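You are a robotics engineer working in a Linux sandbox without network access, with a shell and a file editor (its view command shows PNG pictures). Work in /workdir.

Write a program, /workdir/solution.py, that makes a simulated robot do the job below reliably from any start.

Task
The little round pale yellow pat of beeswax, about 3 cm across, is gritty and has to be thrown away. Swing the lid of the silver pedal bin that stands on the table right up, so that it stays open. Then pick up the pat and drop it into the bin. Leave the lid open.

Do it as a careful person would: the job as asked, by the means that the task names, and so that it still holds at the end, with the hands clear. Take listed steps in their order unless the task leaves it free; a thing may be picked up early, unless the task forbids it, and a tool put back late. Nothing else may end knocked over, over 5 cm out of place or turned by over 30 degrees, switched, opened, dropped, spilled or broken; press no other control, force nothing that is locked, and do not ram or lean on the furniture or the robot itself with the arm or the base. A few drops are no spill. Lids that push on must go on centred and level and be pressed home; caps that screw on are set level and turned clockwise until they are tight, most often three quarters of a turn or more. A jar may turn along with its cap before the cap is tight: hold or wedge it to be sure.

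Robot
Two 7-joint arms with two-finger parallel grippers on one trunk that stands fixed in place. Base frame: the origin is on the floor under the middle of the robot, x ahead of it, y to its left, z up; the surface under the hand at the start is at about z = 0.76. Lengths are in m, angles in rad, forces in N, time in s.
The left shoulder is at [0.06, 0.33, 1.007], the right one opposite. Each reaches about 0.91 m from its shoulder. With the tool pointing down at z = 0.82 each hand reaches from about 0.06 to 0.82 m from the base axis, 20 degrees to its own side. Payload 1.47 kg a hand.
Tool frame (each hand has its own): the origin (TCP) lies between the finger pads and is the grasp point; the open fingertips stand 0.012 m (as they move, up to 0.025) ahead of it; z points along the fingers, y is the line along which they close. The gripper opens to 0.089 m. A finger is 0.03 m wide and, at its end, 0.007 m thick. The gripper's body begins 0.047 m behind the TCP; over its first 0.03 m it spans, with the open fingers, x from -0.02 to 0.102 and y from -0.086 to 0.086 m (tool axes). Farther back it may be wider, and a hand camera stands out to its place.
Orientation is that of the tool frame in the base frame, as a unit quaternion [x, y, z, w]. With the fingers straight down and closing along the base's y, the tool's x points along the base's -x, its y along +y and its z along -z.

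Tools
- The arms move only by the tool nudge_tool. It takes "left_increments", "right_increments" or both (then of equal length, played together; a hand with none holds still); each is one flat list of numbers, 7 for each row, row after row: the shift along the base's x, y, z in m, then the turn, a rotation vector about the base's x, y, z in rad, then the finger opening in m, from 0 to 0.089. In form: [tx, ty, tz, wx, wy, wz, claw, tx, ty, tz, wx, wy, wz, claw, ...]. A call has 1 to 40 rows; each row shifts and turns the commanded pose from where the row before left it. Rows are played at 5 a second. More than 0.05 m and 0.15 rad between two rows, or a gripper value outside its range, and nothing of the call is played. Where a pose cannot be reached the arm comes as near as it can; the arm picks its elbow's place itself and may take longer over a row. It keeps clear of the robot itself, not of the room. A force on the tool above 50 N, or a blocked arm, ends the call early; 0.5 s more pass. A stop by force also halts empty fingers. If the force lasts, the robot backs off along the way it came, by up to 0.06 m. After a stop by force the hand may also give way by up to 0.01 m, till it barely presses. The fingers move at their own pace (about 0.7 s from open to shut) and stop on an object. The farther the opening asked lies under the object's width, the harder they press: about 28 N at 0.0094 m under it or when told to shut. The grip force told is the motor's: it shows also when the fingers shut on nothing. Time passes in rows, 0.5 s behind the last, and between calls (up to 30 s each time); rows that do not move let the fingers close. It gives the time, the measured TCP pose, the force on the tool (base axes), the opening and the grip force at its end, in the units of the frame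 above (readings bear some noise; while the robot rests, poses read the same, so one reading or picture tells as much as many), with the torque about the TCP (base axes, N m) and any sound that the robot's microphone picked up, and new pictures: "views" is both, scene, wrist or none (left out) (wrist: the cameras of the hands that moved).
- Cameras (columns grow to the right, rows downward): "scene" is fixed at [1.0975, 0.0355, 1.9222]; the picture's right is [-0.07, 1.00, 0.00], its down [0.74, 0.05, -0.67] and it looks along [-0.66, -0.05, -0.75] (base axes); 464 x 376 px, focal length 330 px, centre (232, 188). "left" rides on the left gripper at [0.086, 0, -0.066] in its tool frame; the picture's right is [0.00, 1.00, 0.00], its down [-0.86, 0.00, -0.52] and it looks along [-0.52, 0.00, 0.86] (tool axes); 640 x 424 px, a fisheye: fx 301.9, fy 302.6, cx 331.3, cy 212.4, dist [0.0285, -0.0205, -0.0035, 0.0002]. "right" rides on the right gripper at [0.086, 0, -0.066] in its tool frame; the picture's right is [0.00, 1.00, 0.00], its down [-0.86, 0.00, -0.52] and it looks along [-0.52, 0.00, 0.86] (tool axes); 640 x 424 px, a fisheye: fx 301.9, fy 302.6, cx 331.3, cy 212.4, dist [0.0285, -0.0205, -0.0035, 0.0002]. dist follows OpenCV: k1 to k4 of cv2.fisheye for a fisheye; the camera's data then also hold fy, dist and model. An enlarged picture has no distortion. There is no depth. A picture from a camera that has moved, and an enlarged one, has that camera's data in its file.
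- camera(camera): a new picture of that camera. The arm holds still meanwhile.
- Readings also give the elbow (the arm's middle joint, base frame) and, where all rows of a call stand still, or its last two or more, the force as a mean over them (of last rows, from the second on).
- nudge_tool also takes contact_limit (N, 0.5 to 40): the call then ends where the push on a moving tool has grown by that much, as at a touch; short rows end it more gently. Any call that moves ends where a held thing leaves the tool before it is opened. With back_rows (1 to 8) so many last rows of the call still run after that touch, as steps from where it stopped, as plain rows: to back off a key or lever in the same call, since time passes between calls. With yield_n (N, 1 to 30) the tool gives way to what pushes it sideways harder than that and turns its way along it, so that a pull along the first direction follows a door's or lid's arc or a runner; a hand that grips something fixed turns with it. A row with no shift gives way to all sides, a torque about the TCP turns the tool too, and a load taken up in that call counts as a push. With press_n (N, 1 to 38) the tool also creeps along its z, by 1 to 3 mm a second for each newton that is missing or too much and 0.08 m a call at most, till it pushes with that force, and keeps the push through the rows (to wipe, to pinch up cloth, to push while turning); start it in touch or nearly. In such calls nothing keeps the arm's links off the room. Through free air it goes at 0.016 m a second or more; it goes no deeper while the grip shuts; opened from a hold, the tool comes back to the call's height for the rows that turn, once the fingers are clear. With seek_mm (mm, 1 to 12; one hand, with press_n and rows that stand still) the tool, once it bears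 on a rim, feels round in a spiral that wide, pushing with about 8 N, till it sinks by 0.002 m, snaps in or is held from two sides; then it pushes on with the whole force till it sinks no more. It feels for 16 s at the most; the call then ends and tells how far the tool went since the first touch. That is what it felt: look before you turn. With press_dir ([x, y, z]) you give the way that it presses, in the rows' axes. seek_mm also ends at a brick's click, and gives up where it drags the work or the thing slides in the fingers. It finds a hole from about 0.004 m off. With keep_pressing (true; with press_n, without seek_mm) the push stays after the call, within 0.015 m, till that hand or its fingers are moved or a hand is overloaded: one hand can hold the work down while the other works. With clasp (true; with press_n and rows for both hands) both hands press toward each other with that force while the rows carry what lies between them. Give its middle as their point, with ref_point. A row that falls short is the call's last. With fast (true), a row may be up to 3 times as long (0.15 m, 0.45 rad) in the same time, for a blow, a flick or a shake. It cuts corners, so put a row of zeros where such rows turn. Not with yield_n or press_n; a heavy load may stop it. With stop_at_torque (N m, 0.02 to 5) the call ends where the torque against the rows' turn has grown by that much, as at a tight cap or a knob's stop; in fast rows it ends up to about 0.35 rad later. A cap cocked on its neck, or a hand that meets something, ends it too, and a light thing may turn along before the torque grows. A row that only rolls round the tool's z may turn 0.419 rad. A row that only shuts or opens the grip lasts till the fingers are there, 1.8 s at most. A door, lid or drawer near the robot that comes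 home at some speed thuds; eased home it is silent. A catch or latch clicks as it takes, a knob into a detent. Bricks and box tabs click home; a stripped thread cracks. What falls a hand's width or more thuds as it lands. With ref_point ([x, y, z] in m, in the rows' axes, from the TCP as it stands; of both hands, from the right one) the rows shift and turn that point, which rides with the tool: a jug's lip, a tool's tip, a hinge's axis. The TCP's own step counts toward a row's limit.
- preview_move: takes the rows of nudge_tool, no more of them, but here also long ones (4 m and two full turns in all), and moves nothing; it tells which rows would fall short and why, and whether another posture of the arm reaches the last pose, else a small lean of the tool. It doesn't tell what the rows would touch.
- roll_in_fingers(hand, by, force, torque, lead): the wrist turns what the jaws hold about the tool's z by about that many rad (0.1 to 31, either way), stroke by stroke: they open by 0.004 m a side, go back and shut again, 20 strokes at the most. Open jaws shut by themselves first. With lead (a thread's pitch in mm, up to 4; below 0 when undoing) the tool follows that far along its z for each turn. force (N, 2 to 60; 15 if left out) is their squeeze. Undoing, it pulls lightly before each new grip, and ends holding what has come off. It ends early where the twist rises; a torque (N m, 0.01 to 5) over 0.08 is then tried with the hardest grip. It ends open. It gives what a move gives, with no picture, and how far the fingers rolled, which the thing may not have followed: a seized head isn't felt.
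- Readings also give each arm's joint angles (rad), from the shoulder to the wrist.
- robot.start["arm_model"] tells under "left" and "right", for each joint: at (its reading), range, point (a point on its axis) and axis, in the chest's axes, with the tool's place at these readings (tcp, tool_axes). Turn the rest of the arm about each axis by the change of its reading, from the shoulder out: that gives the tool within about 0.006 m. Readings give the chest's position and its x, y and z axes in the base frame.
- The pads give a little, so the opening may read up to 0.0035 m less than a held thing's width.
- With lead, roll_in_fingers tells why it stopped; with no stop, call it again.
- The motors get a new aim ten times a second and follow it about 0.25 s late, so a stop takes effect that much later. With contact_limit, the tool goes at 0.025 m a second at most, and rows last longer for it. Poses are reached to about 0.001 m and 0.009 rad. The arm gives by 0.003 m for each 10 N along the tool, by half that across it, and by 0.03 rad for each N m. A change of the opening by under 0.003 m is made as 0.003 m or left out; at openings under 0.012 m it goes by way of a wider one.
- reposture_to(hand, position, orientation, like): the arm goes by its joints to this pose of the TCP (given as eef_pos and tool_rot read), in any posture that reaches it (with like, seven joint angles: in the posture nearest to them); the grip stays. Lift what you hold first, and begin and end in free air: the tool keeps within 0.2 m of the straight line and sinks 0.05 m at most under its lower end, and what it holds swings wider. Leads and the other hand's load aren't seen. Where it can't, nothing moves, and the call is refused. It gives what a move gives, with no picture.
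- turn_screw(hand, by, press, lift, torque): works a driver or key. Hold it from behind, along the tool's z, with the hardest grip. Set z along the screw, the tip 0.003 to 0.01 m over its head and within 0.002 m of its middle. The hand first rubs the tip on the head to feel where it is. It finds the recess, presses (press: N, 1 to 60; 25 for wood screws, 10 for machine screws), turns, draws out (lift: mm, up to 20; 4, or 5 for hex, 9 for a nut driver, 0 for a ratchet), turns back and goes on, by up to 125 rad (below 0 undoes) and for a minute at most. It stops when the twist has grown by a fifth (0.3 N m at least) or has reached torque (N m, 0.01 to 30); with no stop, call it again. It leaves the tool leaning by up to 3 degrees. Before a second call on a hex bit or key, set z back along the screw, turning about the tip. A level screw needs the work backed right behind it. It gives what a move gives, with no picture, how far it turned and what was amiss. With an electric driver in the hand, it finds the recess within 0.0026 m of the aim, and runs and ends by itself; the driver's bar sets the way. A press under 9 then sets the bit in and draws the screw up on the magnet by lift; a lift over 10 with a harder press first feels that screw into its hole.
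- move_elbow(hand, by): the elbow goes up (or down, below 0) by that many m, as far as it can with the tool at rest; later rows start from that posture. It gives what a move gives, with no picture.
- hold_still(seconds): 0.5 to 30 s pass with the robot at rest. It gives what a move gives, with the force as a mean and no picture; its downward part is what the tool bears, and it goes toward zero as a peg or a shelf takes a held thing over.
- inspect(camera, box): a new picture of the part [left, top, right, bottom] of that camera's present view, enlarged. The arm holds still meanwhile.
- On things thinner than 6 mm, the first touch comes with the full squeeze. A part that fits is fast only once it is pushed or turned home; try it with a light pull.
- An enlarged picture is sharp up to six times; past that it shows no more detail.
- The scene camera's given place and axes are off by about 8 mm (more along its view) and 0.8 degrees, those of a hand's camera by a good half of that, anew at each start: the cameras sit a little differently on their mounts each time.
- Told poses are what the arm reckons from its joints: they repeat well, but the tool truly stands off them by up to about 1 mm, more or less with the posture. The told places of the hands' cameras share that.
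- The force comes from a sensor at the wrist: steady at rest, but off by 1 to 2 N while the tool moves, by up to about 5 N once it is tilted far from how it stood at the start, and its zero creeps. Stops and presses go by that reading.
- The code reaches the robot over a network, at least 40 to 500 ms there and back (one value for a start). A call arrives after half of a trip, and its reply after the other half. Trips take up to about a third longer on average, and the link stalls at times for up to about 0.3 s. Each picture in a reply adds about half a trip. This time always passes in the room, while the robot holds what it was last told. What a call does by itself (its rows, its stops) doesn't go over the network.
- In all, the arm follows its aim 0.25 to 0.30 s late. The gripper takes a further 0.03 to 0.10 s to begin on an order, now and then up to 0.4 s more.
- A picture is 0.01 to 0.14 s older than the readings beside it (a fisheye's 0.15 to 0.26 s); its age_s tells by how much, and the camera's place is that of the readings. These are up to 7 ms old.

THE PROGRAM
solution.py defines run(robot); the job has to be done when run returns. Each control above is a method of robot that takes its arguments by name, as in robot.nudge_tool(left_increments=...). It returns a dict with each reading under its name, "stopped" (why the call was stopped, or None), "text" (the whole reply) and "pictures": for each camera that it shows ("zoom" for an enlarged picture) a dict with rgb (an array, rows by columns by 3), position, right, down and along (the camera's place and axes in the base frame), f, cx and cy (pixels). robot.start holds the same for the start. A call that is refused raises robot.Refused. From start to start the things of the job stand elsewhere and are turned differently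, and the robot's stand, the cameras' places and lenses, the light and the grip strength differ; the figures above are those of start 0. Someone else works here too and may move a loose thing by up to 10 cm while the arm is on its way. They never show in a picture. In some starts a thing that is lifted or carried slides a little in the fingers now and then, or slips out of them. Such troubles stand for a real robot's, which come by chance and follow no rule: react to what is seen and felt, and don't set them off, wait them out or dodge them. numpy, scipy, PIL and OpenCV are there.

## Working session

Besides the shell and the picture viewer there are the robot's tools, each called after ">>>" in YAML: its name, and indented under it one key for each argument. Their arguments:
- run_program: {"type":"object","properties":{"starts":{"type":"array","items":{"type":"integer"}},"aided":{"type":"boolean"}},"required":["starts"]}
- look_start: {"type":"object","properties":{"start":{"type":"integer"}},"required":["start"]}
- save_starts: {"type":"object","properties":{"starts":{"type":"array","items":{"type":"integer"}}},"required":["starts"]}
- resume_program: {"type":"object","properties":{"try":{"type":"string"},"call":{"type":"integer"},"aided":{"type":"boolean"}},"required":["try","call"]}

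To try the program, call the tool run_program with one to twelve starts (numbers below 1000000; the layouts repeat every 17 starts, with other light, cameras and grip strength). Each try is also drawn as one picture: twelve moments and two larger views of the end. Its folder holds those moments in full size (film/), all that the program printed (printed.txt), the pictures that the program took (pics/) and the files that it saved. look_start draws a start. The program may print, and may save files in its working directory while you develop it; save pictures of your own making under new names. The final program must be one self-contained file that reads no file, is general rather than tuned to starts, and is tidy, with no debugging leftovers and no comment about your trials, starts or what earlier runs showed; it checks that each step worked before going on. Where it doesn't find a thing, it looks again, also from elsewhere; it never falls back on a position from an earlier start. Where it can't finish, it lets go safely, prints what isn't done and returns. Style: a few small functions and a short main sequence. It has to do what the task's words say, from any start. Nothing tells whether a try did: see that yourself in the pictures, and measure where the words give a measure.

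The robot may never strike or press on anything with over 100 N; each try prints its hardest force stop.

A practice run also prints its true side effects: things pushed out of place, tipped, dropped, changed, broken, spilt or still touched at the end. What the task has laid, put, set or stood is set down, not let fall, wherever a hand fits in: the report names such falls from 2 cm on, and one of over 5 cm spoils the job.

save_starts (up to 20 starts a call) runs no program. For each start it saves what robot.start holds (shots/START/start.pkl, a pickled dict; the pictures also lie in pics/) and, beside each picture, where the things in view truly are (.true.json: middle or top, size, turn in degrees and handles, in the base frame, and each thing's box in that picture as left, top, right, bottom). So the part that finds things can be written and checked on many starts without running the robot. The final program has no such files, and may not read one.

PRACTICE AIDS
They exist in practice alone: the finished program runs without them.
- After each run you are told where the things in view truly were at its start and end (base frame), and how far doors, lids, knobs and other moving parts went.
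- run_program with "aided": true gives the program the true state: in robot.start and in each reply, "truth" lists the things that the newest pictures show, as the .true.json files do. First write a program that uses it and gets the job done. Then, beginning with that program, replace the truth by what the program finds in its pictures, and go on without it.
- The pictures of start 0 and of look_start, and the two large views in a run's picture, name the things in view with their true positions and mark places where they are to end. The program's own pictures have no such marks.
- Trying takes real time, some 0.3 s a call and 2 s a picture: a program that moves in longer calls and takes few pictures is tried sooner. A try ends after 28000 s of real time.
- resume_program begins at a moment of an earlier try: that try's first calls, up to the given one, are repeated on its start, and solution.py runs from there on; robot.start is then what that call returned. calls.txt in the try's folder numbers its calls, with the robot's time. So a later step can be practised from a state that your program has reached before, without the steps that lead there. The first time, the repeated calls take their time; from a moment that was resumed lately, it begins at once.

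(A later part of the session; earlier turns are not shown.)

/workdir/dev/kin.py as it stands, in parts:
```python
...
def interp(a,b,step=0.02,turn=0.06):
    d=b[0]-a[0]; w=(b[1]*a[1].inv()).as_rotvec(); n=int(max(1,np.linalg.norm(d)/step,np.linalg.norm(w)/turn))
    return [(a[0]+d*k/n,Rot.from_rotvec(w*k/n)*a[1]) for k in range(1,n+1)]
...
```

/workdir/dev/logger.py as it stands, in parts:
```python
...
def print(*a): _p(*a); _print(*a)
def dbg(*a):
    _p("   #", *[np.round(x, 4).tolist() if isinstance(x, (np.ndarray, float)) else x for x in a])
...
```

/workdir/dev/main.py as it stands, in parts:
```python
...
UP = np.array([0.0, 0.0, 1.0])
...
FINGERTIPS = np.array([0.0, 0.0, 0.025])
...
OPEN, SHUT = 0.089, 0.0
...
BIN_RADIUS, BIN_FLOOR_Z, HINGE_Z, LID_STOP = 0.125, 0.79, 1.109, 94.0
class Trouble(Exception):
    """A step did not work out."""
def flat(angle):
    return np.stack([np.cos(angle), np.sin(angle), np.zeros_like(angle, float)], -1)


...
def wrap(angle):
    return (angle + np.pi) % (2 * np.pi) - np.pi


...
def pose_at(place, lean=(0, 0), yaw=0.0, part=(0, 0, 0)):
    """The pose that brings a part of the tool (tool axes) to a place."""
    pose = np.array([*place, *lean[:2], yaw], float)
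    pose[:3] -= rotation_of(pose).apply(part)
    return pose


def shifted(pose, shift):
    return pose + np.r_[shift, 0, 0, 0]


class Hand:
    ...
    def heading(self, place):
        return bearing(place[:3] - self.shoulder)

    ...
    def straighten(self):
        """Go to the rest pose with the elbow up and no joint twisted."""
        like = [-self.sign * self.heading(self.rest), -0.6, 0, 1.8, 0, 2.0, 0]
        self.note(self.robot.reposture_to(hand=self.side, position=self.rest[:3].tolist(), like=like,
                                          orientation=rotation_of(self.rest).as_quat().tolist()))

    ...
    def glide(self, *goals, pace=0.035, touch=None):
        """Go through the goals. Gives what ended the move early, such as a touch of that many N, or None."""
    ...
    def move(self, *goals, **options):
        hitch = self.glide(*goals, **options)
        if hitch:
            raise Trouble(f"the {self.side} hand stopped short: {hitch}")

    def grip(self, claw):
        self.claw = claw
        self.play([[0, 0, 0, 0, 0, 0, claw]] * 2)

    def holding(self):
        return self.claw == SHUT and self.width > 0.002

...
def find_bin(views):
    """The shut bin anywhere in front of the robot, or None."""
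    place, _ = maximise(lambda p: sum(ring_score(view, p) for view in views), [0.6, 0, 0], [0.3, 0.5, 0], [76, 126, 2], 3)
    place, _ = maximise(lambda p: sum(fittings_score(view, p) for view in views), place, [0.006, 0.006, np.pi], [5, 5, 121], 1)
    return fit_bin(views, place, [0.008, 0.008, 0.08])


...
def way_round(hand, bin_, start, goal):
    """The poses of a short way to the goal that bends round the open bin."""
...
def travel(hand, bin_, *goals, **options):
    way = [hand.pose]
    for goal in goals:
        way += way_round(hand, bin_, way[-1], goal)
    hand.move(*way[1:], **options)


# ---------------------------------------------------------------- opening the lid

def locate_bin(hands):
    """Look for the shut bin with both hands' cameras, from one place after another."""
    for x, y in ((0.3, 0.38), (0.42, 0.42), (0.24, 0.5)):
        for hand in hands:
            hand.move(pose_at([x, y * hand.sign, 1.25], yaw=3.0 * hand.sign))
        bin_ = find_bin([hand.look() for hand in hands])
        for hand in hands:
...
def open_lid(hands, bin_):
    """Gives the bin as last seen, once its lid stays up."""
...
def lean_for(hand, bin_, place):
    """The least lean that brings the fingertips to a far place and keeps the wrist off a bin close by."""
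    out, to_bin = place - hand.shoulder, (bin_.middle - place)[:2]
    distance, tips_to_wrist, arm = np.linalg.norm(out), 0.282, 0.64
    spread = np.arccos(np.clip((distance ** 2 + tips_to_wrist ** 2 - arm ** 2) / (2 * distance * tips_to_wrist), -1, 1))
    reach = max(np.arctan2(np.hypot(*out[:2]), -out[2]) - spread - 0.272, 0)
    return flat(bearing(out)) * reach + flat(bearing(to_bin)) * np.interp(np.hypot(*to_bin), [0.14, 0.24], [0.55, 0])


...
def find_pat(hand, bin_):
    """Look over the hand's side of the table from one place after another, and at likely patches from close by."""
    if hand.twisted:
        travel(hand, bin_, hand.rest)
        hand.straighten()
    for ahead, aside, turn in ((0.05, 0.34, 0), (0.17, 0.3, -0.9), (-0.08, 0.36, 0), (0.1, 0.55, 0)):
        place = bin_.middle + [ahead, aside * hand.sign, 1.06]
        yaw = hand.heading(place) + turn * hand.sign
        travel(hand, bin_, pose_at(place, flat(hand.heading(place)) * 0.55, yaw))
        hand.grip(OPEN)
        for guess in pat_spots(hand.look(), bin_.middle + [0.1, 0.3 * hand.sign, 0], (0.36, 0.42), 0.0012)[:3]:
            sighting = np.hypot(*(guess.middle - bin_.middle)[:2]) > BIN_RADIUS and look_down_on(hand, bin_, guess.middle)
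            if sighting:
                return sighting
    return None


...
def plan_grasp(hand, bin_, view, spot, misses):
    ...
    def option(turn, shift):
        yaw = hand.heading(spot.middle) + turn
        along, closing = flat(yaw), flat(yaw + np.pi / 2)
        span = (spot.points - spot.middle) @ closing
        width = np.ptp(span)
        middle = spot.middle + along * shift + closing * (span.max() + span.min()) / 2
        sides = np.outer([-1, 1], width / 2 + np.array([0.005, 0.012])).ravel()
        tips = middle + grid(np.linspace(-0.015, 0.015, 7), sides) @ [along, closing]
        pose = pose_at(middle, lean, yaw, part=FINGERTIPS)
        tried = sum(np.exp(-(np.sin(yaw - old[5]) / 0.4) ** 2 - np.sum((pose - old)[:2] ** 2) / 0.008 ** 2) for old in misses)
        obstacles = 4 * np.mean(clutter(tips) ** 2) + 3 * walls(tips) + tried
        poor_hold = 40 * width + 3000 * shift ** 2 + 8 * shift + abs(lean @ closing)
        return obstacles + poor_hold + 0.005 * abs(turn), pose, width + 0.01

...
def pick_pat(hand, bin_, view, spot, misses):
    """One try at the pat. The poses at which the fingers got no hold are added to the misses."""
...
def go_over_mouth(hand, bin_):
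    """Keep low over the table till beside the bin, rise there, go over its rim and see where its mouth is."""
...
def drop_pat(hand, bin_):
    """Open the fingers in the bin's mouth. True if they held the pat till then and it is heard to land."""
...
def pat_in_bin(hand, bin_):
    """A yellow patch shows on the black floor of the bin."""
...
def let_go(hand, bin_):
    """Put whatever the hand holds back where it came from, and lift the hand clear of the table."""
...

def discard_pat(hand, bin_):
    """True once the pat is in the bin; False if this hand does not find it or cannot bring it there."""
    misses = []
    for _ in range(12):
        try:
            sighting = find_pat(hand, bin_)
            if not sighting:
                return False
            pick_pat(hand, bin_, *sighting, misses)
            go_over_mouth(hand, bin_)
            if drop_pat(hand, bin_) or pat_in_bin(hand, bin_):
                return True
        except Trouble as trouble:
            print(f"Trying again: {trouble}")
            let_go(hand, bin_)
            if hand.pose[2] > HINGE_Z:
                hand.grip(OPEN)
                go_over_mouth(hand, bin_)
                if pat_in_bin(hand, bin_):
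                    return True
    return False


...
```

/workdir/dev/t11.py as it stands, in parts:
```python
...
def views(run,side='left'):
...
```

>>> run_program:
  starts: [112,113,114,115,116,117,118,119,120,121]
  aided: true

```text
start 112: the program ran to its end; ended at 251 s after 125 calls; force stops 0; side effects: none; picture: runs/015_start112/film.png
truly, at the start (base frame, m): bin lid middle [0.495, -0.118, 1.123], turned to -0.0 degrees (shut 0.0, open 94.0); pat of beeswax middle [0.719, 0.323, 0.769], turned -125.0 degrees; bin middle [0.496, -0.117, 0.932], turned -35.0 degrees; bin pedal middle [0.411, -0.24, 0.799], turned to -0.0 degrees (shut 0.0, open 6.0)
truly, at the end (base frame, m): bin lid middle [0.58, 0.005, 1.234], turned to 94.0 degrees (shut 0.0, open 94.0); pat of beeswax middle [0.505, -0.134, 0.788], turned 108.0 degrees; bin middle [0.496, -0.117, 0.932], turned -35.0 degrees
truly, parts that move: bin lid turns from 0 (shut) to 94 (open) degrees: -0 at the start, -0 to 94 on the way, 94 at the end; bin pedal turns from 0 (shut) to 6 (open) degrees: -0 at the start, -0 to -0 on the way, -0 at the end; left eye shield of the buffer turns from 0 (shut) to 95 (open) degrees: -0 at the start, -0 to -0 on the way, -0 at the end; head of the work lamp turns from -30 (shut) to 20 (open) degrees: 0 at the start, 0 to 0 on the way, 0 at the end
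Trying again: the left hand stopped short: INJECTED drop
Trying again: the left hand stopped short: INJECTED drop
Trying again: the pat is no longer under the hand
Trying again: the fingers did not shut on the pat
Done: the lid is up and the pat is in the bin.

start 113: the program ran to its end; ended at 205 s after 87 calls; force stops 0; side effects: none; picture: runs/015_start113/film.png
truly, at the start (base frame, m): bin lid middle [0.526, -0.096, 1.123], turned to -0.0 degrees (shut 0.0, open 94.0); pat of beeswax middle [0.769, 0.123, 0.769], turned -125.0 degrees; bin middle [0.526, -0.095, 0.932], turned -18.0 degrees
truly, at the end (base frame, m): bin lid middle [0.572, 0.046, 1.234], turned to 94.0 degrees (shut 0.0, open 94.0); pat of beeswax middle [0.501, -0.086, 0.788], turned 40.0 degrees; bin middle [0.526, -0.095, 0.932], turned -18.0 degrees
truly, parts that move: bin lid turns from 0 (shut) to 94 (open) degrees: -0 at the start, -0 to 94 on the way, 94 at the end; bin pedal turns from 0 (shut) to 6 (open) degrees: -0 at the start, -0 to -0 on the way, -0 at the end
Trying again: the left hand stopped short: INJECTED drop
Trying again: the left hand stopped short: INJECTED drop
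Done: the lid is up and the pat is in the bin.

start 114: the program ran to its end; ended at 275 s after 114 calls; force stops 0; side effects: none; picture: runs/015_start114/film.png
truly, at the start (base frame, m): bin lid middle [0.471, -0.133, 1.123], turned to -0.0 degrees (shut 0.0, open 94.0); pat of beeswax middle [0.719, 0.223, 0.769], turned -125.0 degrees; bin middle [0.472, -0.132, 0.932], turned -49.0 degrees; bin pedal middle [0.358, -0.23, 0.799], turned to -0.0 degrees (shut 0.0, open 6.0)
truly, at the end (base frame, m): bin lid middle [0.584, -0.035, 1.234], turned to 94.0 degrees (shut 0.0, open 94.0); pat of beeswax middle [0.476, -0.156, 0.788], turned -27.0 degrees; bin middle [0.472, -0.132, 0.932], turned -49.0 degrees
truly, parts that move: bin lid turns from 0 (shut) to 94 (open) degrees: -0 at the start, -0 to 94 on the way, 94 at the end; bin pedal turns from 0 (shut) to 6 (open) degrees: -0 at the start, -0 to -0 on the way, -0 at the end
Trying again: the left hand stopped short: INJECTED drop
Trying again: the left hand stopped short: INJECTED drop
Trying again: the left hand stopped short: stopped in row 26 (left hand): the held thing left the tool; the commanded pose is now the measured one
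Done: the lid is up and the pat is in the bin.

start 115: the program ran to its end; ended at 117 s after 44 calls; force stops 0; side effects: none; picture: runs/015_start115/film.png
truly, at the start (base frame, m): bin lid middle [0.503, -0.124, 1.123], turned to -0.0 degrees (shut 0.0, open 94.0); pat of beeswax middle [0.719, 0.223, 0.769], turned -125.0 degrees; bin middle [0.504, -0.125, 0.932], turned -121.0 degrees
truly, at the end (base frame, m): bin lid middle [0.631, -0.201, 1.234], turned to 94.0 degrees (shut 0.0, open 94.0); pat of beeswax middle [0.552, -0.038, 0.794], turned 126.0 degrees; bin middle [0.504, -0.125, 0.932], turned -121.0 degrees
truly, parts that move: bin lid turns from 0 (shut) to 94 (open) degrees: -0 at the start, -0 to 94 on the way, 94 at the end; bin pedal turns from 0 (shut) to 6 (open) degrees: -0 at the start, -0 to -0 on the way, -0 at the end
Trying again: the left hand stopped short: INJECTED drop
Done: the lid is up and the pat is in the bin.

start 116: the program ran to its end; ended at 173 s after 80 calls; force stops 0; side effects: none; picture: runs/015_start116/film.png
truly, at the start (base frame, m): bin lid middle [0.491, -0.065, 1.123], turned to -0.0 degrees (shut 0.0, open 94.0); pat of beeswax middle [0.719, 0.223, 0.769], turned -125.0 degrees; bin middle [0.491, -0.064, 0.932], turned -16.0 degrees
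truly, at the end (base frame, m): bin lid middle [0.532, 0.078, 1.234], turned to 94.0 degrees (shut 0.0, open 94.0); pat of beeswax middle [0.492, -0.08, 0.788], turned -164.0 degrees; bin middle [0.491, -0.064, 0.932], turned -16.0 degrees
truly, parts that move: bin lid turns from 0 (shut) to 94 (open) degrees: -0 at the start, -0 to 94 on the way, 94 at the end; bin pedal turns from 0 (shut) to 6 (open) degrees: -0 at the start, -0 to -0 on the way, -0 at the end
Trying again: the left hand stopped short: INJECTED drop
Trying again: the left hand stopped short: INJECTED drop
Done: the lid is up and the pat is in the bin.

start 117: the program ran to its end; ended at 108 s after 44 calls; force stops 0; side effects: none; picture: runs/015_start117/film.png
truly, at the start (base frame, m): bin lid middle [0.55, -0.062, 1.123], turned to -0.0 degrees (shut 0.0, open 94.0); pat of beeswax middle [0.769, 0.273, 0.769], turned -125.0 degrees; bin middle [0.551, -0.062, 0.932], turned -92.0 degrees
truly, at the end (base frame, m): bin lid middle [0.699, -0.066, 1.234], turned to 94.0 degrees (shut 0.0, open 94.0); pat of beeswax middle [0.591, -0.157, 0.794], turned 6.0 degrees; bin middle [0.551, -0.062, 0.932], turned -92.0 degrees
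truly, parts that move: bin lid turns from 0 (shut) to 94 (open) degrees: -0 at the start, -0 to 94 on the way, 94 at the end; bin pedal turns from 0 (shut) to 6 (open) degrees: -0 at the start, -0 to -0 on the way, -0 at the end
Trying again: the left hand stopped short: INJECTED drop
Done: the lid is up and the pat is in the bin.

start 118: the program ran to its end; ended at 172 s after 81 calls; force stops 0; side effects: none; picture: runs/015_start118/film.png
truly, at the start (base frame, m): bin lid middle [0.521, -0.075, 1.123], turned to -0.0 degrees (shut 0.0, open 94.0); pat of beeswax middle [0.769, 0.173, 0.769], turned -125.0 degrees; bin middle [0.522, -0.075, 0.932], turned -110.0 degrees
truly, at the end (base frame, m): bin lid middle [0.661, -0.127, 1.234], turned to 94.0 degrees (shut 0.0, open 94.0); bin middle [0.522, -0.076, 0.932], turned -110.0 degrees
truly, parts that move: bin lid turns from 0 (shut) to 94 (open) degrees: -0 at the start, -0 to 94 on the way, 94 at the end; bin pedal turns from 0 (shut) to 6 (open) degrees: -0 at the start, -0 to -0 on the way, -0 at the end; head of the work lamp turns from -30 (shut) to 20 (open) degrees: 0 at the start, 0 to 0 on the way, 0 at the end; right eye shield of the buffer turns from 0 (shut) to 95 (open) degrees: -0 at the start, -0 to -0 on the way, -0 at the end; switch of the buffer turns from -12 (shut) to 12 (open) degrees: -12 at the start, -12 to -12 on the way, -12 at the end; wheels of the buffer turns from 0 (shut) to 360 (open) degrees: 0 at the start, 0 to 0 on the way, 0 at the end; left eye shield of the buffer turns from 0 (shut) to 95 (open) degrees: -0 at the start, -0 to -0 on the way, -0 at the end
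Trying again: the left hand stopped short: INJECTED drop
Not done: the pat is not in the bin (neither hand could find it or bring it there).

start 119: the program ran to its end; ended at 154 s after 63 calls; force stops 0; side effects: none; picture: runs/015_start119/film.png
truly, at the start (base frame, m): bin lid middle [0.508, -0.119, 1.123], turned to -0.0 degrees (shut 0.0, open 94.0); pat of beeswax middle [0.719, 0.173, 0.769], turned -125.0 degrees; bin middle [0.508, -0.12, 0.932], turned -154.0 degrees
truly, at the end (base frame, m): bin lid middle [0.572, -0.253, 1.234], turned to 94.0 degrees (shut 0.0, open 94.0); pat of beeswax middle [0.574, -0.197, 0.788], turned -104.0 degrees; bin middle [0.508, -0.12, 0.932], turned -154.0 degrees
truly, parts that move: bin lid turns from 0 (shut) to 94 (open) degrees: -0 at the start, -0 to 94 on the way, 94 at the end; bin pedal turns from 0 (shut) to 6 (open) degrees: -0 at the start, -0 to -0 on the way, -0 at the end
Trying again: the left hand stopped short: INJECTED drop
Done: the lid is up and the pat is in the bin.

start 120: the program ran to its end; ended at 409 s after 171 calls; force stops 0; side effects: none; picture: runs/015_start120/film.png
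truly, at the start (base frame, m): bin lid middle [0.501, -0.1, 1.123], turned to -0.0 degrees (shut 0.0, open 94.0); pat of beeswax middle [0.769, 0.173, 0.769], turned -125.0 degrees; bin middle [0.502, -0.1, 0.932], turned -74.0 degrees
truly, at the end (base frame, m): bin lid middle [0.644, -0.06, 1.234], turned to 94.0 degrees (shut 0.0, open 94.0); pat of beeswax middle [0.553, -0.149, 0.788], turned 25.0 degrees; bin middle [0.502, -0.1, 0.932], turned -74.0 degrees
truly, parts that move: bin lid turns from 0 (shut) to 94 (open) degrees: -0 at the start, -0 to 94 on the way, 94 at the end; bin pedal turns from 0 (shut) to 6 (open) degrees: -0 at the start, -0 to -0 on the way, -0 at the end
Trying again: the left hand stopped short: INJECTED drop
Trying again: a finger came down on something beside the pat
Trying again: a finger came down on something beside the pat
Trying again: a finger came down on something beside the pat
Trying again: a finger came down on something beside the pat
Trying again: the left hand stopped short: INJECTED drop
Trying again: the left hand stopped short: stopped in row 29 (left hand): the held thing left the tool; the commanded pose is now the measured one
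Done: the lid is up and the pat is in the bin.

start 121: the program ran to its end; ended at 396 s after 195 calls; force stops 0; side effects: none; picture: runs/015_start121/film.png
truly, at the start (base frame, m): bin lid middle [0.469, 0.002, 1.123], turned to -0.0 degrees (shut 0.0, open 94.0); pat of beeswax middle [0.669, 0.273, 0.769], turned -125.0 degrees; bin middle [0.469, 0.003, 0.932], turned -11.0 degrees
truly, at the end (base frame, m): bin lid middle [0.496, 0.148, 1.234], turned to 94.0 degrees (shut 0.0, open 94.0); bin middle [0.469, 0.003, 0.932], turned -11.0 degrees
truly, parts that move: bin lid turns from 0 (shut) to 94 (open) degrees: -0 at the start, -0 to 94 on the way, 94 at the end; bin pedal turns from 0 (shut) to 6 (open) degrees: -0 at the start, -0 to -0 on the way, -0 at the end; head of the work lamp turns from -30 (shut) to 20 (open) degrees: 0 at the start, 0 to 0 on the way, 0 at the end
Trying again: the left hand stopped short: INJECTED drop
Trying again: the left hand stopped short: INJECTED drop
Trying again: a finger came down on something beside the pat
Trying again: a finger came down on something beside the pat
Trying again: a finger came down on something beside the pat
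Trying again: a finger came down on something beside the pat
Trying again: the left hand stopped short: the place is out of reach
Trying again: the left hand stopped short: the place is out of reach
Trying again: the left hand stopped short: the place is out of reach
Trying again: the left hand stopped short: the place is out of reach
Trying again: the left hand stopped short: the place is out of reach
Trying again: the left hand stopped short: the place is out of reach
Not done: the pat is not in the bin (the left hand stopped short: the place is out of reach).
```

```bash
cd /workdir && echo == 118; sed -n '/holds/,$p' runs/015_start118/log.txt | grep -v "# way" | cut -c1-190 | head -30; echo == 121; sed -n '/holds/,$p' runs/015_start121/log.txt | grep -v "# way" | grep -E "TRUE|Try|grasp|height|^1[6-9][0-9]" | cut -c1-230 | head -70
```

```text
== 118
   # holds 0.0208 0.2846
35 94.2 l 32 [0.5585, 0.1796, 1.1629] [0.7, 0.2, -1.1] 0.0208 [-1.99, 0.63, 2.34, 2.42, 0.22, 0.13, -0.73] 
   TRUE pat of beeswax ([0.576, 0.164, 1.162], -50.0, 65)
36 98.9 l 16 [0.4933, -0.0528, 1.1751] [0.5, -0.2, -0.5] 0.0 [-2.18, 0.23, 2.92, 2.14, -0.18, 0.3, 0.14] 
   TRUE pat of beeswax ([0.481, 0.018, 0.794], -65.0, 90)
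Trying again: the left hand stopped short: INJECTED drop
37 100.7 l 2 [0.4933, -0.0528, 1.1751] [0.4, -0.1, -0.7] 0.0887 [-2.18, 0.23, 2.92, 2.14, -0.18, 0.3, 0.14] 
38 102.2 l 3 [0.4963, -0.0565, 1.1808] [0.3, 0.0, -0.7] 0.0887 [-1.94, 0.08, 2.69, 1.76, -0.07, 0.85, 0.06] 
   # mouth [0.535, -0.0762, 2.7903] 0.76360995
   # in bin 0 0.01951703
43 109.8 l 18 [0.2599, 0.4695, 1.2505] [-0.2, -0.2, 0.1] 0.0887 [-2.44, 0.8, 2.64, 1.65, -0.42, 2.18, 0.68] 
44 113.8 reposture left [0.2604, 0.47, 1.2502] [-0.62, -0.56, 0.0, 1.7, 0.0, 2.0, -0.02] None
45 117.8 l 15 [0.575, 0.2674, 1.0589] [0.1, 0.5, -0.4] 0.0887 [-0.32, -0.26, 0.41, 2.24, 0.21, 0.59, -0.15] 
46 119.0 l 2 [0.575, 0.2677, 1.0593] [0.0, 0.2, -0.3] 0.0887 [-0.32, -0.26, 0.41, 2.24, 0.21, 0.59, -0.15] 
   # spots [([0.8674, -0.0528], [0.43, 0.11, -0.67, -0.77, 1.54], 5.1), ([0.3388, -0.0122], [0.22, 0.14, -0.46, -0.77, 0.76], 5.7)]
49 123.5 l 9 [0.6955, 0.2269, 1.0607] [0.0, 0.2, 0.0] 0.0887 [-0.26, 0.2, 0.46, 1.77, -0.15, 0.65, -0.81] 
50 124.7 l 2 [0.6956, 0.2273, 1.0602] [0.0, 0.4, -0.2] 0.0887 [-0.26, 0.2, 0.46, 1.77, -0.15, 0.65, -0.8] 
   # spots [([0.2913, 0.3019], [0.21, 0.13, -0.24, -0.39, 1.01], 5.2)]
53 129.4 l 9 [0.4461, 0.2864, 1.0598] [0.1, 0.6, -0.3] 0.0887 [-0.3, -0.77, 0.35, 2.59, 0.41, 0.77, -0.31] 
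54 130.6 l 2 [0.4461, 0.2862, 1.0602] [0.2, 0.3, -0.3] 0.0887 [-0.3, -0.77, 0.35, 2.59, 0.41, 0.77, -0.31] 
   # spots []
57 135.2 l 9 [0.6264, 0.4778, 1.0607] [-0.1, 0.4, -0.4] 0.0887 [-0.66, -0.02, 0.4, 2.01, 0.01, 0.6, -0.01] 
58 136.4 l 2 [0.626, 0.4773, 1.0605] [-0.2, 0.6, -0.4] 0.0887 [-0.66, -0.02, 0.4, 2.01, 0.01, 0.6, -0.01] 
   # spots [([0.2925, 0.6104], [0.22, 0.15, -0.27, -0.95, 0.85], 6.1), ([0.3787, 0.5622], [0.21, 0.14, -0.36, 0.59, 1.7], 7.2)]
61 141.6 l 12 [0.2606, 0.4705, 1.2493] [0.0, 0.3, -0.1] 0.0887 [-0.8, -0.56, 0.09, 1.7, 0.06, 2.0, -0.09] 
62 144.8 r 12 [0.5755, -0.4134, 1.06] [0.5, 0.5, 0.2] 0.0887 [-0.32, -0.23, 0.15, 2.23, 0.08, 0.59, -0.06] 
63 146.0 r 2 [0.5754, -0.4134, 1.0598] [0.4, 0.2, 0.2] 0.0887 [-0.32, -0.23, 0.15, 2.23, 0.08, 0.59, -0.06] 
   # spots [([0.3651, 0.0228], [0.19, 0.12, -0.45, -1.08, 0.6], 4.9), ([0.586, -0.6205], [0.18, 0.15, -0.2, -0.9, 0.7], 6.1)]
66 150.5 r 9 [0.6966, -0.3734, 1.0597] [0.4, 0.3, 0.4] 0.0887 [-0.24, 0.16, 0.19, 1.8, -0.06, 0.63, -0.86] 
67 151.8 r 2 [0.6963, -0.3734, 1.0593] [0.3, 0.2, 0.2] 0.0887 [-0.24, 0.16, 0.19, 1.81, -0.06, 0.62, -0.86] 
== 121
   TRUE pat of beeswax ([0.658, 0.273, 0.769], -86.0, 0)
Trying again: the left hand stopped short: INJECTED drop
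   # grasp [0.6684, 0.2837, 0.793, 0.0, -0.0, -2.2946] 0.0361
   # height -0.0014
   TRUE pat of beeswax ([0.655, 0.269, 0.77], -125.0, 3)
   TRUE pat of beeswax ([0.654, 0.269, 0.851], -124.0, 3)
   TRUE pat of beeswax ([0.541, 0.301, 1.074], 12.0, 56)
   TRUE pat of beeswax ([0.369, 0.121, 0.764], -23.0, 180)
Trying again: the left hand stopped short: INJECTED drop
   # grasp [0.3594, 0.1322, 0.7901, 0.3221, -0.3599, 2.0033] 0.0354
   # height 0.0016
Trying again: a finger came down on something beside the pat
   # grasp [0.3552, 0.1415, 0.7902, 0.3212, -0.3589, 2.0035] 0.0357
   # height 0.002
Trying again: a finger came down on something beside the pat
   # grasp [0.3596, 0.1322, 0.7901, 0.3223, -0.3606, 2.0035] 0.0357
   # height 0.0018
Trying again: a finger came down on something beside the pat
   # grasp [0.3596, 0.1426, 0.7901, 0.3221, -0.3601, 1.7034] 0.0367
   # height 0.004
Trying again: a finger came down on something beside the pat
161 330.4 l 12 [0.3277, 0.1481, 0.8539] [0.5, -0.1, 0.1] 0.0888 [1.29, -1.23, -1.5, 3.08, -1.99, 0.63, 0.97] 
   # grasp [0.3476, 0.1301, 0.7902, 0.3207, -0.3599, -3.1957] 0.0318
164 340.6 l 27 [0.3481, 0.1292, 0.87] [0.3, 0.0, 0.0] 0.0316 [0.35, -0.12, 0.08, 2.46, -2.76, -0.42, 0.05] 
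165 347.3 l 32 [0.3475, 0.1288, 0.8469] [0.3, -0.1, 0.1] 0.0316 [1.44, -0.14, -0.93, 2.5, -3.04, -0.3, -3.08] ['left hand out of reach, approached as far as the arm can: row 30 (row 30: joint 5, 7 at its end (1 is at the shoulder)
166 348.2 l 21 [0.347, 0.1274, 0.8469] [0.4, 0.0, 0.2] 0.0316 [1.48, -0.14, -0.96, 2.49, -3.05, -0.3, -3.08] ['left hand out of reach, approached as far as the arm can: row 1 (row 1: joint 5, 7 at its end (1 is at the shoulder); s
Trying again: the left hand stopped short: the place is out of reach
167 349.6 l 3 [0.347, 0.1267, 0.8802] [0.4, 0.0, -0.3] 0.0316 [1.0, -0.15, -0.45, 2.43, -3.08, -0.43, -2.99] 
168 351.9 l 17 [0.3166, 0.2019, 0.9272] [0.4, -0.1, -0.1] 0.0316 [0.64, -0.38, -0.27, 2.5, -3.08, -0.67, -3.03] ['left hand out of reach, approached as far as the arm can: row 4 (row 4: joint 5, 7 at its end (1 is at the shoulder)
Trying again: the left hand stopped short: the place is out of reach
169 354.4 l 15 [0.2861, 0.3429, 1.0995] [0.5, 0.0, 0.0] 0.0316 [0.0, -0.43, -0.14, 2.06, -3.06, -1.4, -3.06] ['left hand out of reach, approached as far as the arm can: row 9 (row 9: joint 5, 7 at its end (1 is at the shoulder); s
Trying again: the left hand stopped short: the place is out of reach
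170 355.3 l 6 [0.2836, 0.355, 1.116] [0.5, -0.1, -0.1] 0.0316 [-0.07, -0.41, -0.12, 2.0, -3.06, -1.45, -3.06] ['left hand out of reach, approached as far as the arm can: row 1 (row 1: joint 5, 7 at its end (1 is at the shoulder); 
Trying again: the left hand stopped short: the place is out of reach
171 356.8 l 2 [0.2835, 0.3549, 1.1159] [0.4, -0.2, -0.2] 0.0888 [-0.07, -0.41, -0.12, 2.0, -3.06, -1.45, -3.06] 
172 362.5 l 21 [0.4524, -0.0124, 1.1812] [0.3, -0.3, 0.1] 0.0888 [-1.8, -0.73, 1.79, 0.73, -2.59, -1.52, -2.7] 
177 369.1 l 18 [0.2652, 0.2535, 1.2196] [0.1, -0.1, -0.1] 0.0888 [-0.11, -0.44, 0.29, 1.66, -3.06, -1.66, -2.62] ['left hand out of reach, approached as far as the arm can: row 12 (row 12: joint 5, 6 at its end (1 is at the should
Trying again: the left hand stopped short: the place is out of reach
178 370.3 l 2 [0.2651, 0.2533, 1.2198] [0.3, 0.0, -0.2] 0.0888 [-0.12, -0.43, 0.29, 1.66, -3.06, -1.66, -2.62] 
179 375.0 l 16 [0.4521, -0.0129, 1.1806] [-0.1, -0.2, 0.1] 0.0888 [-1.78, -0.72, 1.78, 0.76, -2.61, -1.5, -2.71] 
184 381.4 l 18 [0.266, 0.2592, 1.2199] [0.5, 0.2, -0.1] 0.0888 [-0.11, -0.44, 0.27, 1.66, -3.06, -1.65, -2.63] ['left hand out of reach, approached as far as the arm can: row 12 (row 12: joint 5, 6 at its end (1 is at the shoulder
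Trying again: the left hand stopped short: the place is out of reach
185 382.5 l 2 [0.2659, 0.2587, 1.2201] [0.2, -0.1, -0.1] 0.0888 [-0.12, -0.44, 0.27, 1.66, -3.06, -1.66, -2.63] 
186 387.7 l 17 [0.4528, -0.0131, 1.181] [0.2, 0.1, 0.3] 0.0888 [-1.79, -0.73, 1.77, 0.74, -2.59, -1.51, -2.7] 
191 394.0 l 19 [0.2654, 0.258, 1.2192] [0.1, 0.3, -0.3] 0.0888 [-0.1, -0.44, 0.26, 1.66, -3.06, -1.65, -2.63] ['left hand out of reach, approached as far as the arm can: row 12 (row 12: joint 5, 6 at its end (1 is at the shoulder)
192 394.9 l 7 [0.2658, 0.2628, 1.2192] [0.2, 0.1, 0.1] 0.0888 [-0.11, -0.44, 0.25, 1.67, -3.06, -1.65, -2.64] ['left hand out of reach, approached as far as the arm can: row 1 (row 1: joint 5, 6 at its end (1 is at the shoulder); 
193 395.8 r 1 [0.2605, -0.4702, 1.2493] [0.3, 0.2, -0.1] 0.0888 [-0.53, -0.56, -0.04, 1.7, -0.02, 2.0, 0.03] 
```

```bash
cd /workdir && for s in 112 114 120; do echo == $s; grep "TRUE bin (" runs/015_start$s/log.txt | head -1; sed -n '/holds/,$p' runs/015_start$s/log.txt | grep -v "# way" | grep -E "TRUE|Try|grasp|height|left the tool|holds" | cut -c1-150 ; done
```

```text
== 112
   TRUE bin ([0.496, -0.117, 0.932], -35.0, 0)
   # holds 0.0204 0.5538
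   TRUE pat of beeswax ([0.56, 0.166, 1.139], -23.0, 64)
   TRUE pat of beeswax ([0.421, 0.114, 0.764], -106.0, 180)
Trying again: the left hand stopped short: INJECTED drop
   # grasp [0.4183, 0.1149, 0.793, 0.0, -0.0, -0.2374] 0.035
   # height -0.0084
   TRUE pat of beeswax ([0.421, 0.114, 0.764], -107.0, 179)
   TRUE pat of beeswax ([0.42, 0.114, 0.851], -107.0, 179)
   TRUE pat of beeswax ([0.42, 0.115, 0.851], -107.0, 178)
   # holds 0.0256 0.7077
   TRUE pat of beeswax ([0.46, 0.127, 0.764], -119.0, 180)
Trying again: the left hand stopped short: INJECTED drop
   # grasp [0.4584, 0.1235, 0.793, 0.0, -0.0, 0.9307] 0.031
   TRUE pat of beeswax ([0.444, 0.055, 0.764], -109.0, 180)
   TRUE pat of beeswax ([0.444, 0.054, 0.764], -110.0, 180)
Trying again: the pat is no longer under the hand
   # grasp [0.443, 0.064, 0.7916, 0.098, -0.3221, 1.3785] 0.0299
   # height -0.0009
   TRUE pat of beeswax ([0.459, 0.047, 0.764], -78.0, 180)
   TRUE pat of beeswax ([0.461, 0.047, 0.764], -78.0, 180)
Trying again: the fingers did not shut on the pat
   # grasp [0.4585, 0.0622, 0.791, 0.0843, -0.3896, 1.7861] 0.0301
   # height -0.0024
   TRUE pat of beeswax ([0.462, 0.047, 0.764], -79.0, 179)
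   TRUE pat of beeswax ([0.462, 0.045, 0.846], -78.0, 178)
   TRUE pat of beeswax ([0.462, 0.046, 0.846], -78.0, 178)
   # holds 0.0183 0.3846
   TRUE pat of beeswax ([0.561, 0.164, 1.049], 152.0, 102)
   TRUE pat of beeswax ([0.483, -0.133, 1.152], 154.0, 123)
   TRUE pat of beeswax ([0.483, -0.133, 1.152], 154.0, 122)
   TRUE pat of beeswax ([0.483, -0.133, 1.118], 154.0, 123)
   TRUE pat of beeswax ([0.505, -0.134, 0.788], 108.0, 180)
== 114
   TRUE bin ([0.472, -0.132, 0.932], -49.0, 0)
   # holds 0.0205 0.5231
   TRUE pat of beeswax ([0.579, 0.211, 0.77], -111.0, 90)
Trying again: the left hand stopped short: INJECTED drop
   # grasp [0.579, 0.2145, 0.793, 0.0, -0.0, -1.9225] 0.0188
   # height -0.0082
   TRUE pat of beeswax ([0.579, 0.211, 0.77], -110.0, 90)
   TRUE pat of beeswax ([0.578, 0.211, 0.858], -110.0, 90)
   # holds 0.008 0.6308
   TRUE pat of beeswax ([0.576, 0.142, 0.77], 111.0, 90)
Trying again: the left hand stopped short: INJECTED drop
   # grasp [0.5743, 0.1449, 0.793, 0.0, -0.0, -1.148] 0.0192
   # height -0.008
   TRUE pat of beeswax ([0.575, 0.143, 0.77], 114.0, 90)
   TRUE pat of beeswax ([0.576, 0.142, 0.859], 114.0, 90)
   TRUE pat of beeswax ([0.576, 0.142, 0.858], 114.0, 90)
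   # holds 0.008 0.6462
79 197.6 l 32 [0.4665, 0.0937, 1.1646] [0.2, 0.2, -0.1] 0.0 [-2.15, 0.69, 2.63, 2.58, -0.58, 0.1, 0.24] ['heard: thud', 'stopped in row 26 (left hand)
   TRUE pat of beeswax ([0.48, 0.139, 0.764], 2.0, 0)
Trying again: the left hand stopped short: stopped in row 26 (left hand): the held thing left the tool; the commanded pose is now the measured one
   # grasp [0.4763, 0.1401, 0.793, 0.0, -0.0, -0.0262] 0.0294
   # height -0.0083
   TRUE pat of beeswax ([0.48, 0.139, 0.764], 3.0, 0)
   TRUE pat of beeswax ([0.478, 0.14, 0.852], 3.0, 0)
   # holds 0.0205 0.5769
   TRUE pat of beeswax ([0.448, 0.009, 1.16], -32.0, 61)
   TRUE pat of beeswax ([0.458, -0.142, 1.165], -35.0, 34)
   TRUE pat of beeswax ([0.46, -0.142, 1.129], -34.0, 34)
   TRUE pat of beeswax ([0.476, -0.156, 0.788], -27.0, 0)
== 120
   TRUE bin ([0.502, -0.1, 0.932], -74.0, 0)
   # holds 0.0204 0.5385
   TRUE pat of beeswax ([0.545, 0.087, 1.162], -5.0, 63)
   TRUE pat of beeswax ([0.522, 0.048, 0.77], -115.0, 90)
Trying again: the left hand stopped short: INJECTED drop
   # grasp [0.5259, 0.0699, 0.79, -0.0533, -0.4939, 1.4568] 0.0246
   # height 0.0
Trying again: a finger came down on something beside the pat
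   # grasp [0.5309, 0.0747, 0.79, -0.0543, -0.494, 1.1569] 0.0192
   # height 0.0018
Trying again: a finger came down on something beside the pat
   # grasp [0.5223, 0.0753, 0.7899, -0.0537, -0.4967, 1.756] 0.0296
   # height 0.0023
Trying again: a finger came down on something beside the pat
   # grasp [0.5332, 0.0732, 0.79, -0.0543, -0.495, 0.9566] 0.022
   # height 0.003
Trying again: a finger came down on something beside the pat
   # grasp [0.5258, 0.0677, 0.79, -0.0545, -0.4955, 1.4565] 0.0244
   # height -0.0001
   TRUE pat of beeswax ([0.521, 0.048, 0.77], -96.0, 92)
   TRUE pat of beeswax ([0.523, 0.047, 0.849], -96.0, 92)
   # holds 0.008 0.4538
   TRUE pat of beeswax ([0.567, 0.161, 0.764], -157.0, 180)
Trying again: the left hand stopped short: INJECTED drop
   # grasp [0.5667, 0.1623, 0.793, 0.0, -0.0, 0.4827] 0.0301
   # height -0.0069
   TRUE pat of beeswax ([0.567, 0.162, 0.85], -157.0, 179)
   TRUE pat of beeswax ([0.567, 0.162, 0.851], -157.0, 179)
   # holds 0.0204 0.5769
138 346.5 l 32 [0.5556, 0.1995, 1.1332] [-0.6, -1.2, 0.8] 0.0 [0.15, -0.39, -0.02, 2.34, 1.27, 0.57, -1.54] ['heard: thud', 'stopped in row 29 (left h
   TRUE pat of beeswax ([0.599, 0.154, 0.764], 127.0, 180)
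Trying again: the left hand stopped short: stopped in row 29 (left hand): the held thing left the tool; the commanded pose is now the measured one
   # grasp [0.5985, 0.1575, 0.793, 0.0, -0.0, -0.8119] 0.0296
   # height -0.0071
   TRUE pat of beeswax ([0.6, 0.155, 0.85], 127.0, 180)
   # holds 0.0204 0.1923
   TRUE pat of beeswax ([0.492, -0.084, 1.165], 118.0, 122)
   TRUE pat of beeswax ([0.488, -0.105, 1.167], 124.0, 146)
   TRUE pat of beeswax ([0.488, -0.105, 1.166], 124.0, 146)
   TRUE pat of beeswax ([0.488, -0.105, 1.13], 124.0, 146)
   TRUE pat of beeswax ([0.553, -0.149, 0.788], 25.0, 0)
```

```bash
cd /workdir && export MALLOC_MMAP_THRESHOLD_=1000000000 MALLOC_TRIM_THRESHOLD_=1000000000 OMP_NUM_THREADS=1 && cat > dev/t37.py <<'E'
from t11 import *
ims=[]
for run,k in [('015_start118',42),('015_start115',None),('015_start117',None)]:
    V=views(run); n,v,r,T=[x for x in V if x[0]==k][0] if k else V[-1]
    print(run,n,v.position.round(3),T['pat of beeswax'],T['bin'])
    im=(255*(v.rgb/255)**0.6).astype(np.uint8)[:,80:560].copy()
    x,y,z=(np.array(T['pat of beeswax'][0])-v.position)@v.axes.T; off=np.hypot(x,y); a=np.arctan2(off,z)
    cv2.circle(im,(int(v.centre[0]+v.focus[0]*x*a/off)-80,int(v.centre[1]+v.focus[1]*y*a/off)),22,(255,0,0),1); ims.append(im)
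Image.fromarray(np.hstack(ims)).save('pics/a.png')
E
python dev/t37.py; grep -h "in bin" runs/015*/log.txt | tr '\n' ' '
```

```text
015_start118 42 [ 0.518 -0.081  1.276] ([0.481, 0.018, 0.794], -65.0, 90) ([0.522, -0.076, 0.932], -110.0, 0)
015_start115 42 [ 0.502 -0.132  1.285] ([0.552, -0.038, 0.794], 126.0, 90) ([0.504, -0.125, 0.932], -121.0, 0)
015_start117 42 [ 0.55  -0.074  1.274] ([0.591, -0.157, 0.794], 6.0, 90) ([0.551, -0.062, 0.932], -92.0, 0)
   # in bin 0 0.014886815    # in bin 0 0.019217879    # in bin 0 0.022072703    # in bin 0 0.021136314    # in bin 144 0.14527151    # in bin 66 0.052937545    # in bin 0 0.01951703    # in bin 0 0.011009362    # in bin 0 0.010813564    # in bin 0 0.01633954    # in bin 0 0.010225862    # in bin 0 0.01292038    # in bin 0 0.014343739 
```

View /workdir/pics/a.png

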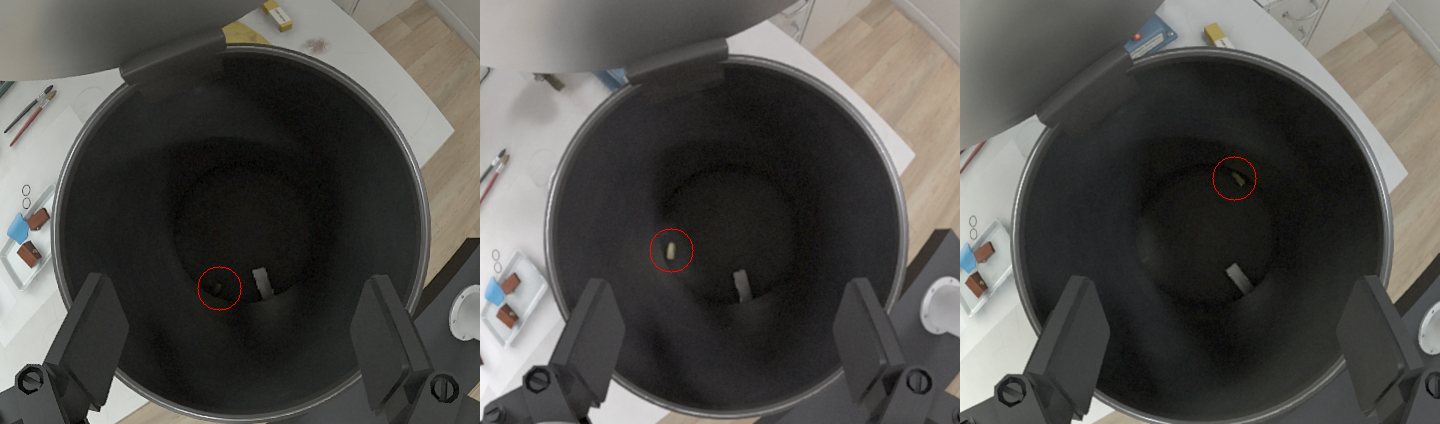

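```bash
cd /workdir && cp dev/main.py dev/main_v3.py && python - <<'E'
s=open('dev/main.py').read()
def rep(a,b):
    global s
    assert s.count(a)==1,a
    s=s.replace(a,b)
rep('''        pose = pose_at(middle, lean, yaw, part=FINGERTIPS)
        tried =''','''        tilt = (width / 2 + 0.01) * abs(lean @ closing)
        dip = 0.015 * abs(lean @ along) + tilt
        pose = pose_at(middle + UP * dip, lean, yaw, part=FINGERTIPS)
        tried =''')
rep('''        poor_hold = 40 * width + 3000 * shift ** 2 + 8 * shift + abs(lean @ closing)
''','''        poor_hold = 40 * width + 3000 * shift ** 2 + 8 * shift + 100 * (dip + tilt - shift * (lean @ along))
''')
rep('''np.interp(np.hypot(*to_bin), [0.14, 0.24], [0.55, 0])''','''np.interp(np.hypot(*to_bin), [0.135, 0.22], [0.45, 0])''')
rep('''    hand.move(*way[1:], **options)

''','''    hand.move(*way[1:], **options)


def go_home(hand, bin_):
    """Take the hand to its rest, turned as it is if a joint is at its end, and untwist the arm there."""
    if hand.glide(*way_round(hand, bin_, hand.pose, hand.rest)):
        travel(hand, bin_, np.r_[hand.rest[:3], hand.pose[3:]])
    if hand.twisted:
        hand.straighten()

''')
rep('''    if hand.twisted:
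        travel(hand, bin_, hand.rest)
        hand.straighten()
    for ahead''','''    if hand.twisted:
        go_home(hand, bin_)
    for ahead''')
a=s.index('def discard_pat'); 
s=s[:a]+'''def carry_pat(hand, bin_):
    """True if the pat ends in the bin, be it dropped there or have it slipped in."""
    try:
        go_over_mouth(hand, bin_)
        return drop_pat(hand, bin_) or pat_in_bin(hand, bin_)
    except Trouble as trouble:
        if hand.holding() or hand.pose[2] < HINGE_Z:
            raise
        print(f"Looking into the bin: {trouble}")
    hand.grip(OPEN)
    go_over_mouth(hand, bin_)
    return pat_in_bin(hand, bin_)


def discard_pat(hand, bin_):
    """True once the pat is in the bin; False if this hand does not find it or cannot bring it there."""
    misses = []
    for _ in range(12):
        try:
            sighting = find_pat(hand, bin_)
            if not sighting:
                return False
            pick_pat(hand, bin_, *sighting, misses)
            if carry_pat(hand, bin_):
                return True
        except Trouble as trouble:
            print(f"Trying again: {trouble}")
            let_go(hand, bin_)
    return False


def give_up(robot, hands, bin_):
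    for hand in hands:
        with contextlib.suppress(Trouble, robot.Refused):
            let_go(hand, bin_)
            hand.glide(hand.rest, touch=5)


def run(robot):
    hands = [Hand(robot, side) for side in ("left", "right")]
    bin_, left_to_do = None, "the lid is not up and the pat is not in the bin"
    try:
        for hand in hands:
            hand.straighten()
        bin_ = open_lid(hands, find_bin([hand.first_view for hand in hands]))
        left_to_do = "the pat is not seen in the bin"
        for hand in hands:
            done = discard_pat(hand, bin_)
            left_to_do = "the hand is not clear of the bin" if done else left_to_do
            go_home(hand, bin_)
            if done:
                print("Done: the lid is up and the pat is in the bin.")
                return
        raise Trouble("neither hand could find it or bring it there")
    except (Trouble, robot.Refused) as trouble:
        give_up(robot, hands, bin_)
        print(f"Not done: {left_to_do} ({trouble}).")
'''
open('dev/main.py','w').write(s)
E
cat > dev/nearwall.py <<'E'


# ---- practice-only: lay the pat near the bin's wall a few times
import os as _os
_rng = np.random.default_rng(int.from_bytes(_os.urandom(4), "little")); _left = [3]
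_carry = carry_pat
def carry_pat(hand, bin_):
    if not _left[0]: return _carry(hand, bin_)
    _left[0] -= 1
    while True:
        a = _rng.uniform(0.9, 2.1); place = bin_.middle + flat(a) * _rng.uniform(0.143, 0.175) + UP * 0.79
        if place[0] > bin_.middle[0] - 0.08 and place[0] < bin_.middle[0] + 0.07: break
    pose = pose_at(place, -flat(a) * 0.55, hand.heading(place) + np.clip(wrap(a - hand.heading(place)), -2.3, 2.3), part=FINGERTIPS)
    travel(hand, bin_, shifted(pose, flat(a) * 0.04 + UP * 0.06)); hand.glide(pose, touch=3)
    hand.grip(0.04); hand.move(shifted(pose, flat(a) * 0.05 + UP * 0.08)); dbg("LAID", place)
    return False
E
cat dev/main.py dev/logger.py dev/nearwall.py > solution.py && python -c "import solution" && rm -f log.txt
```

```text
(no output)
```

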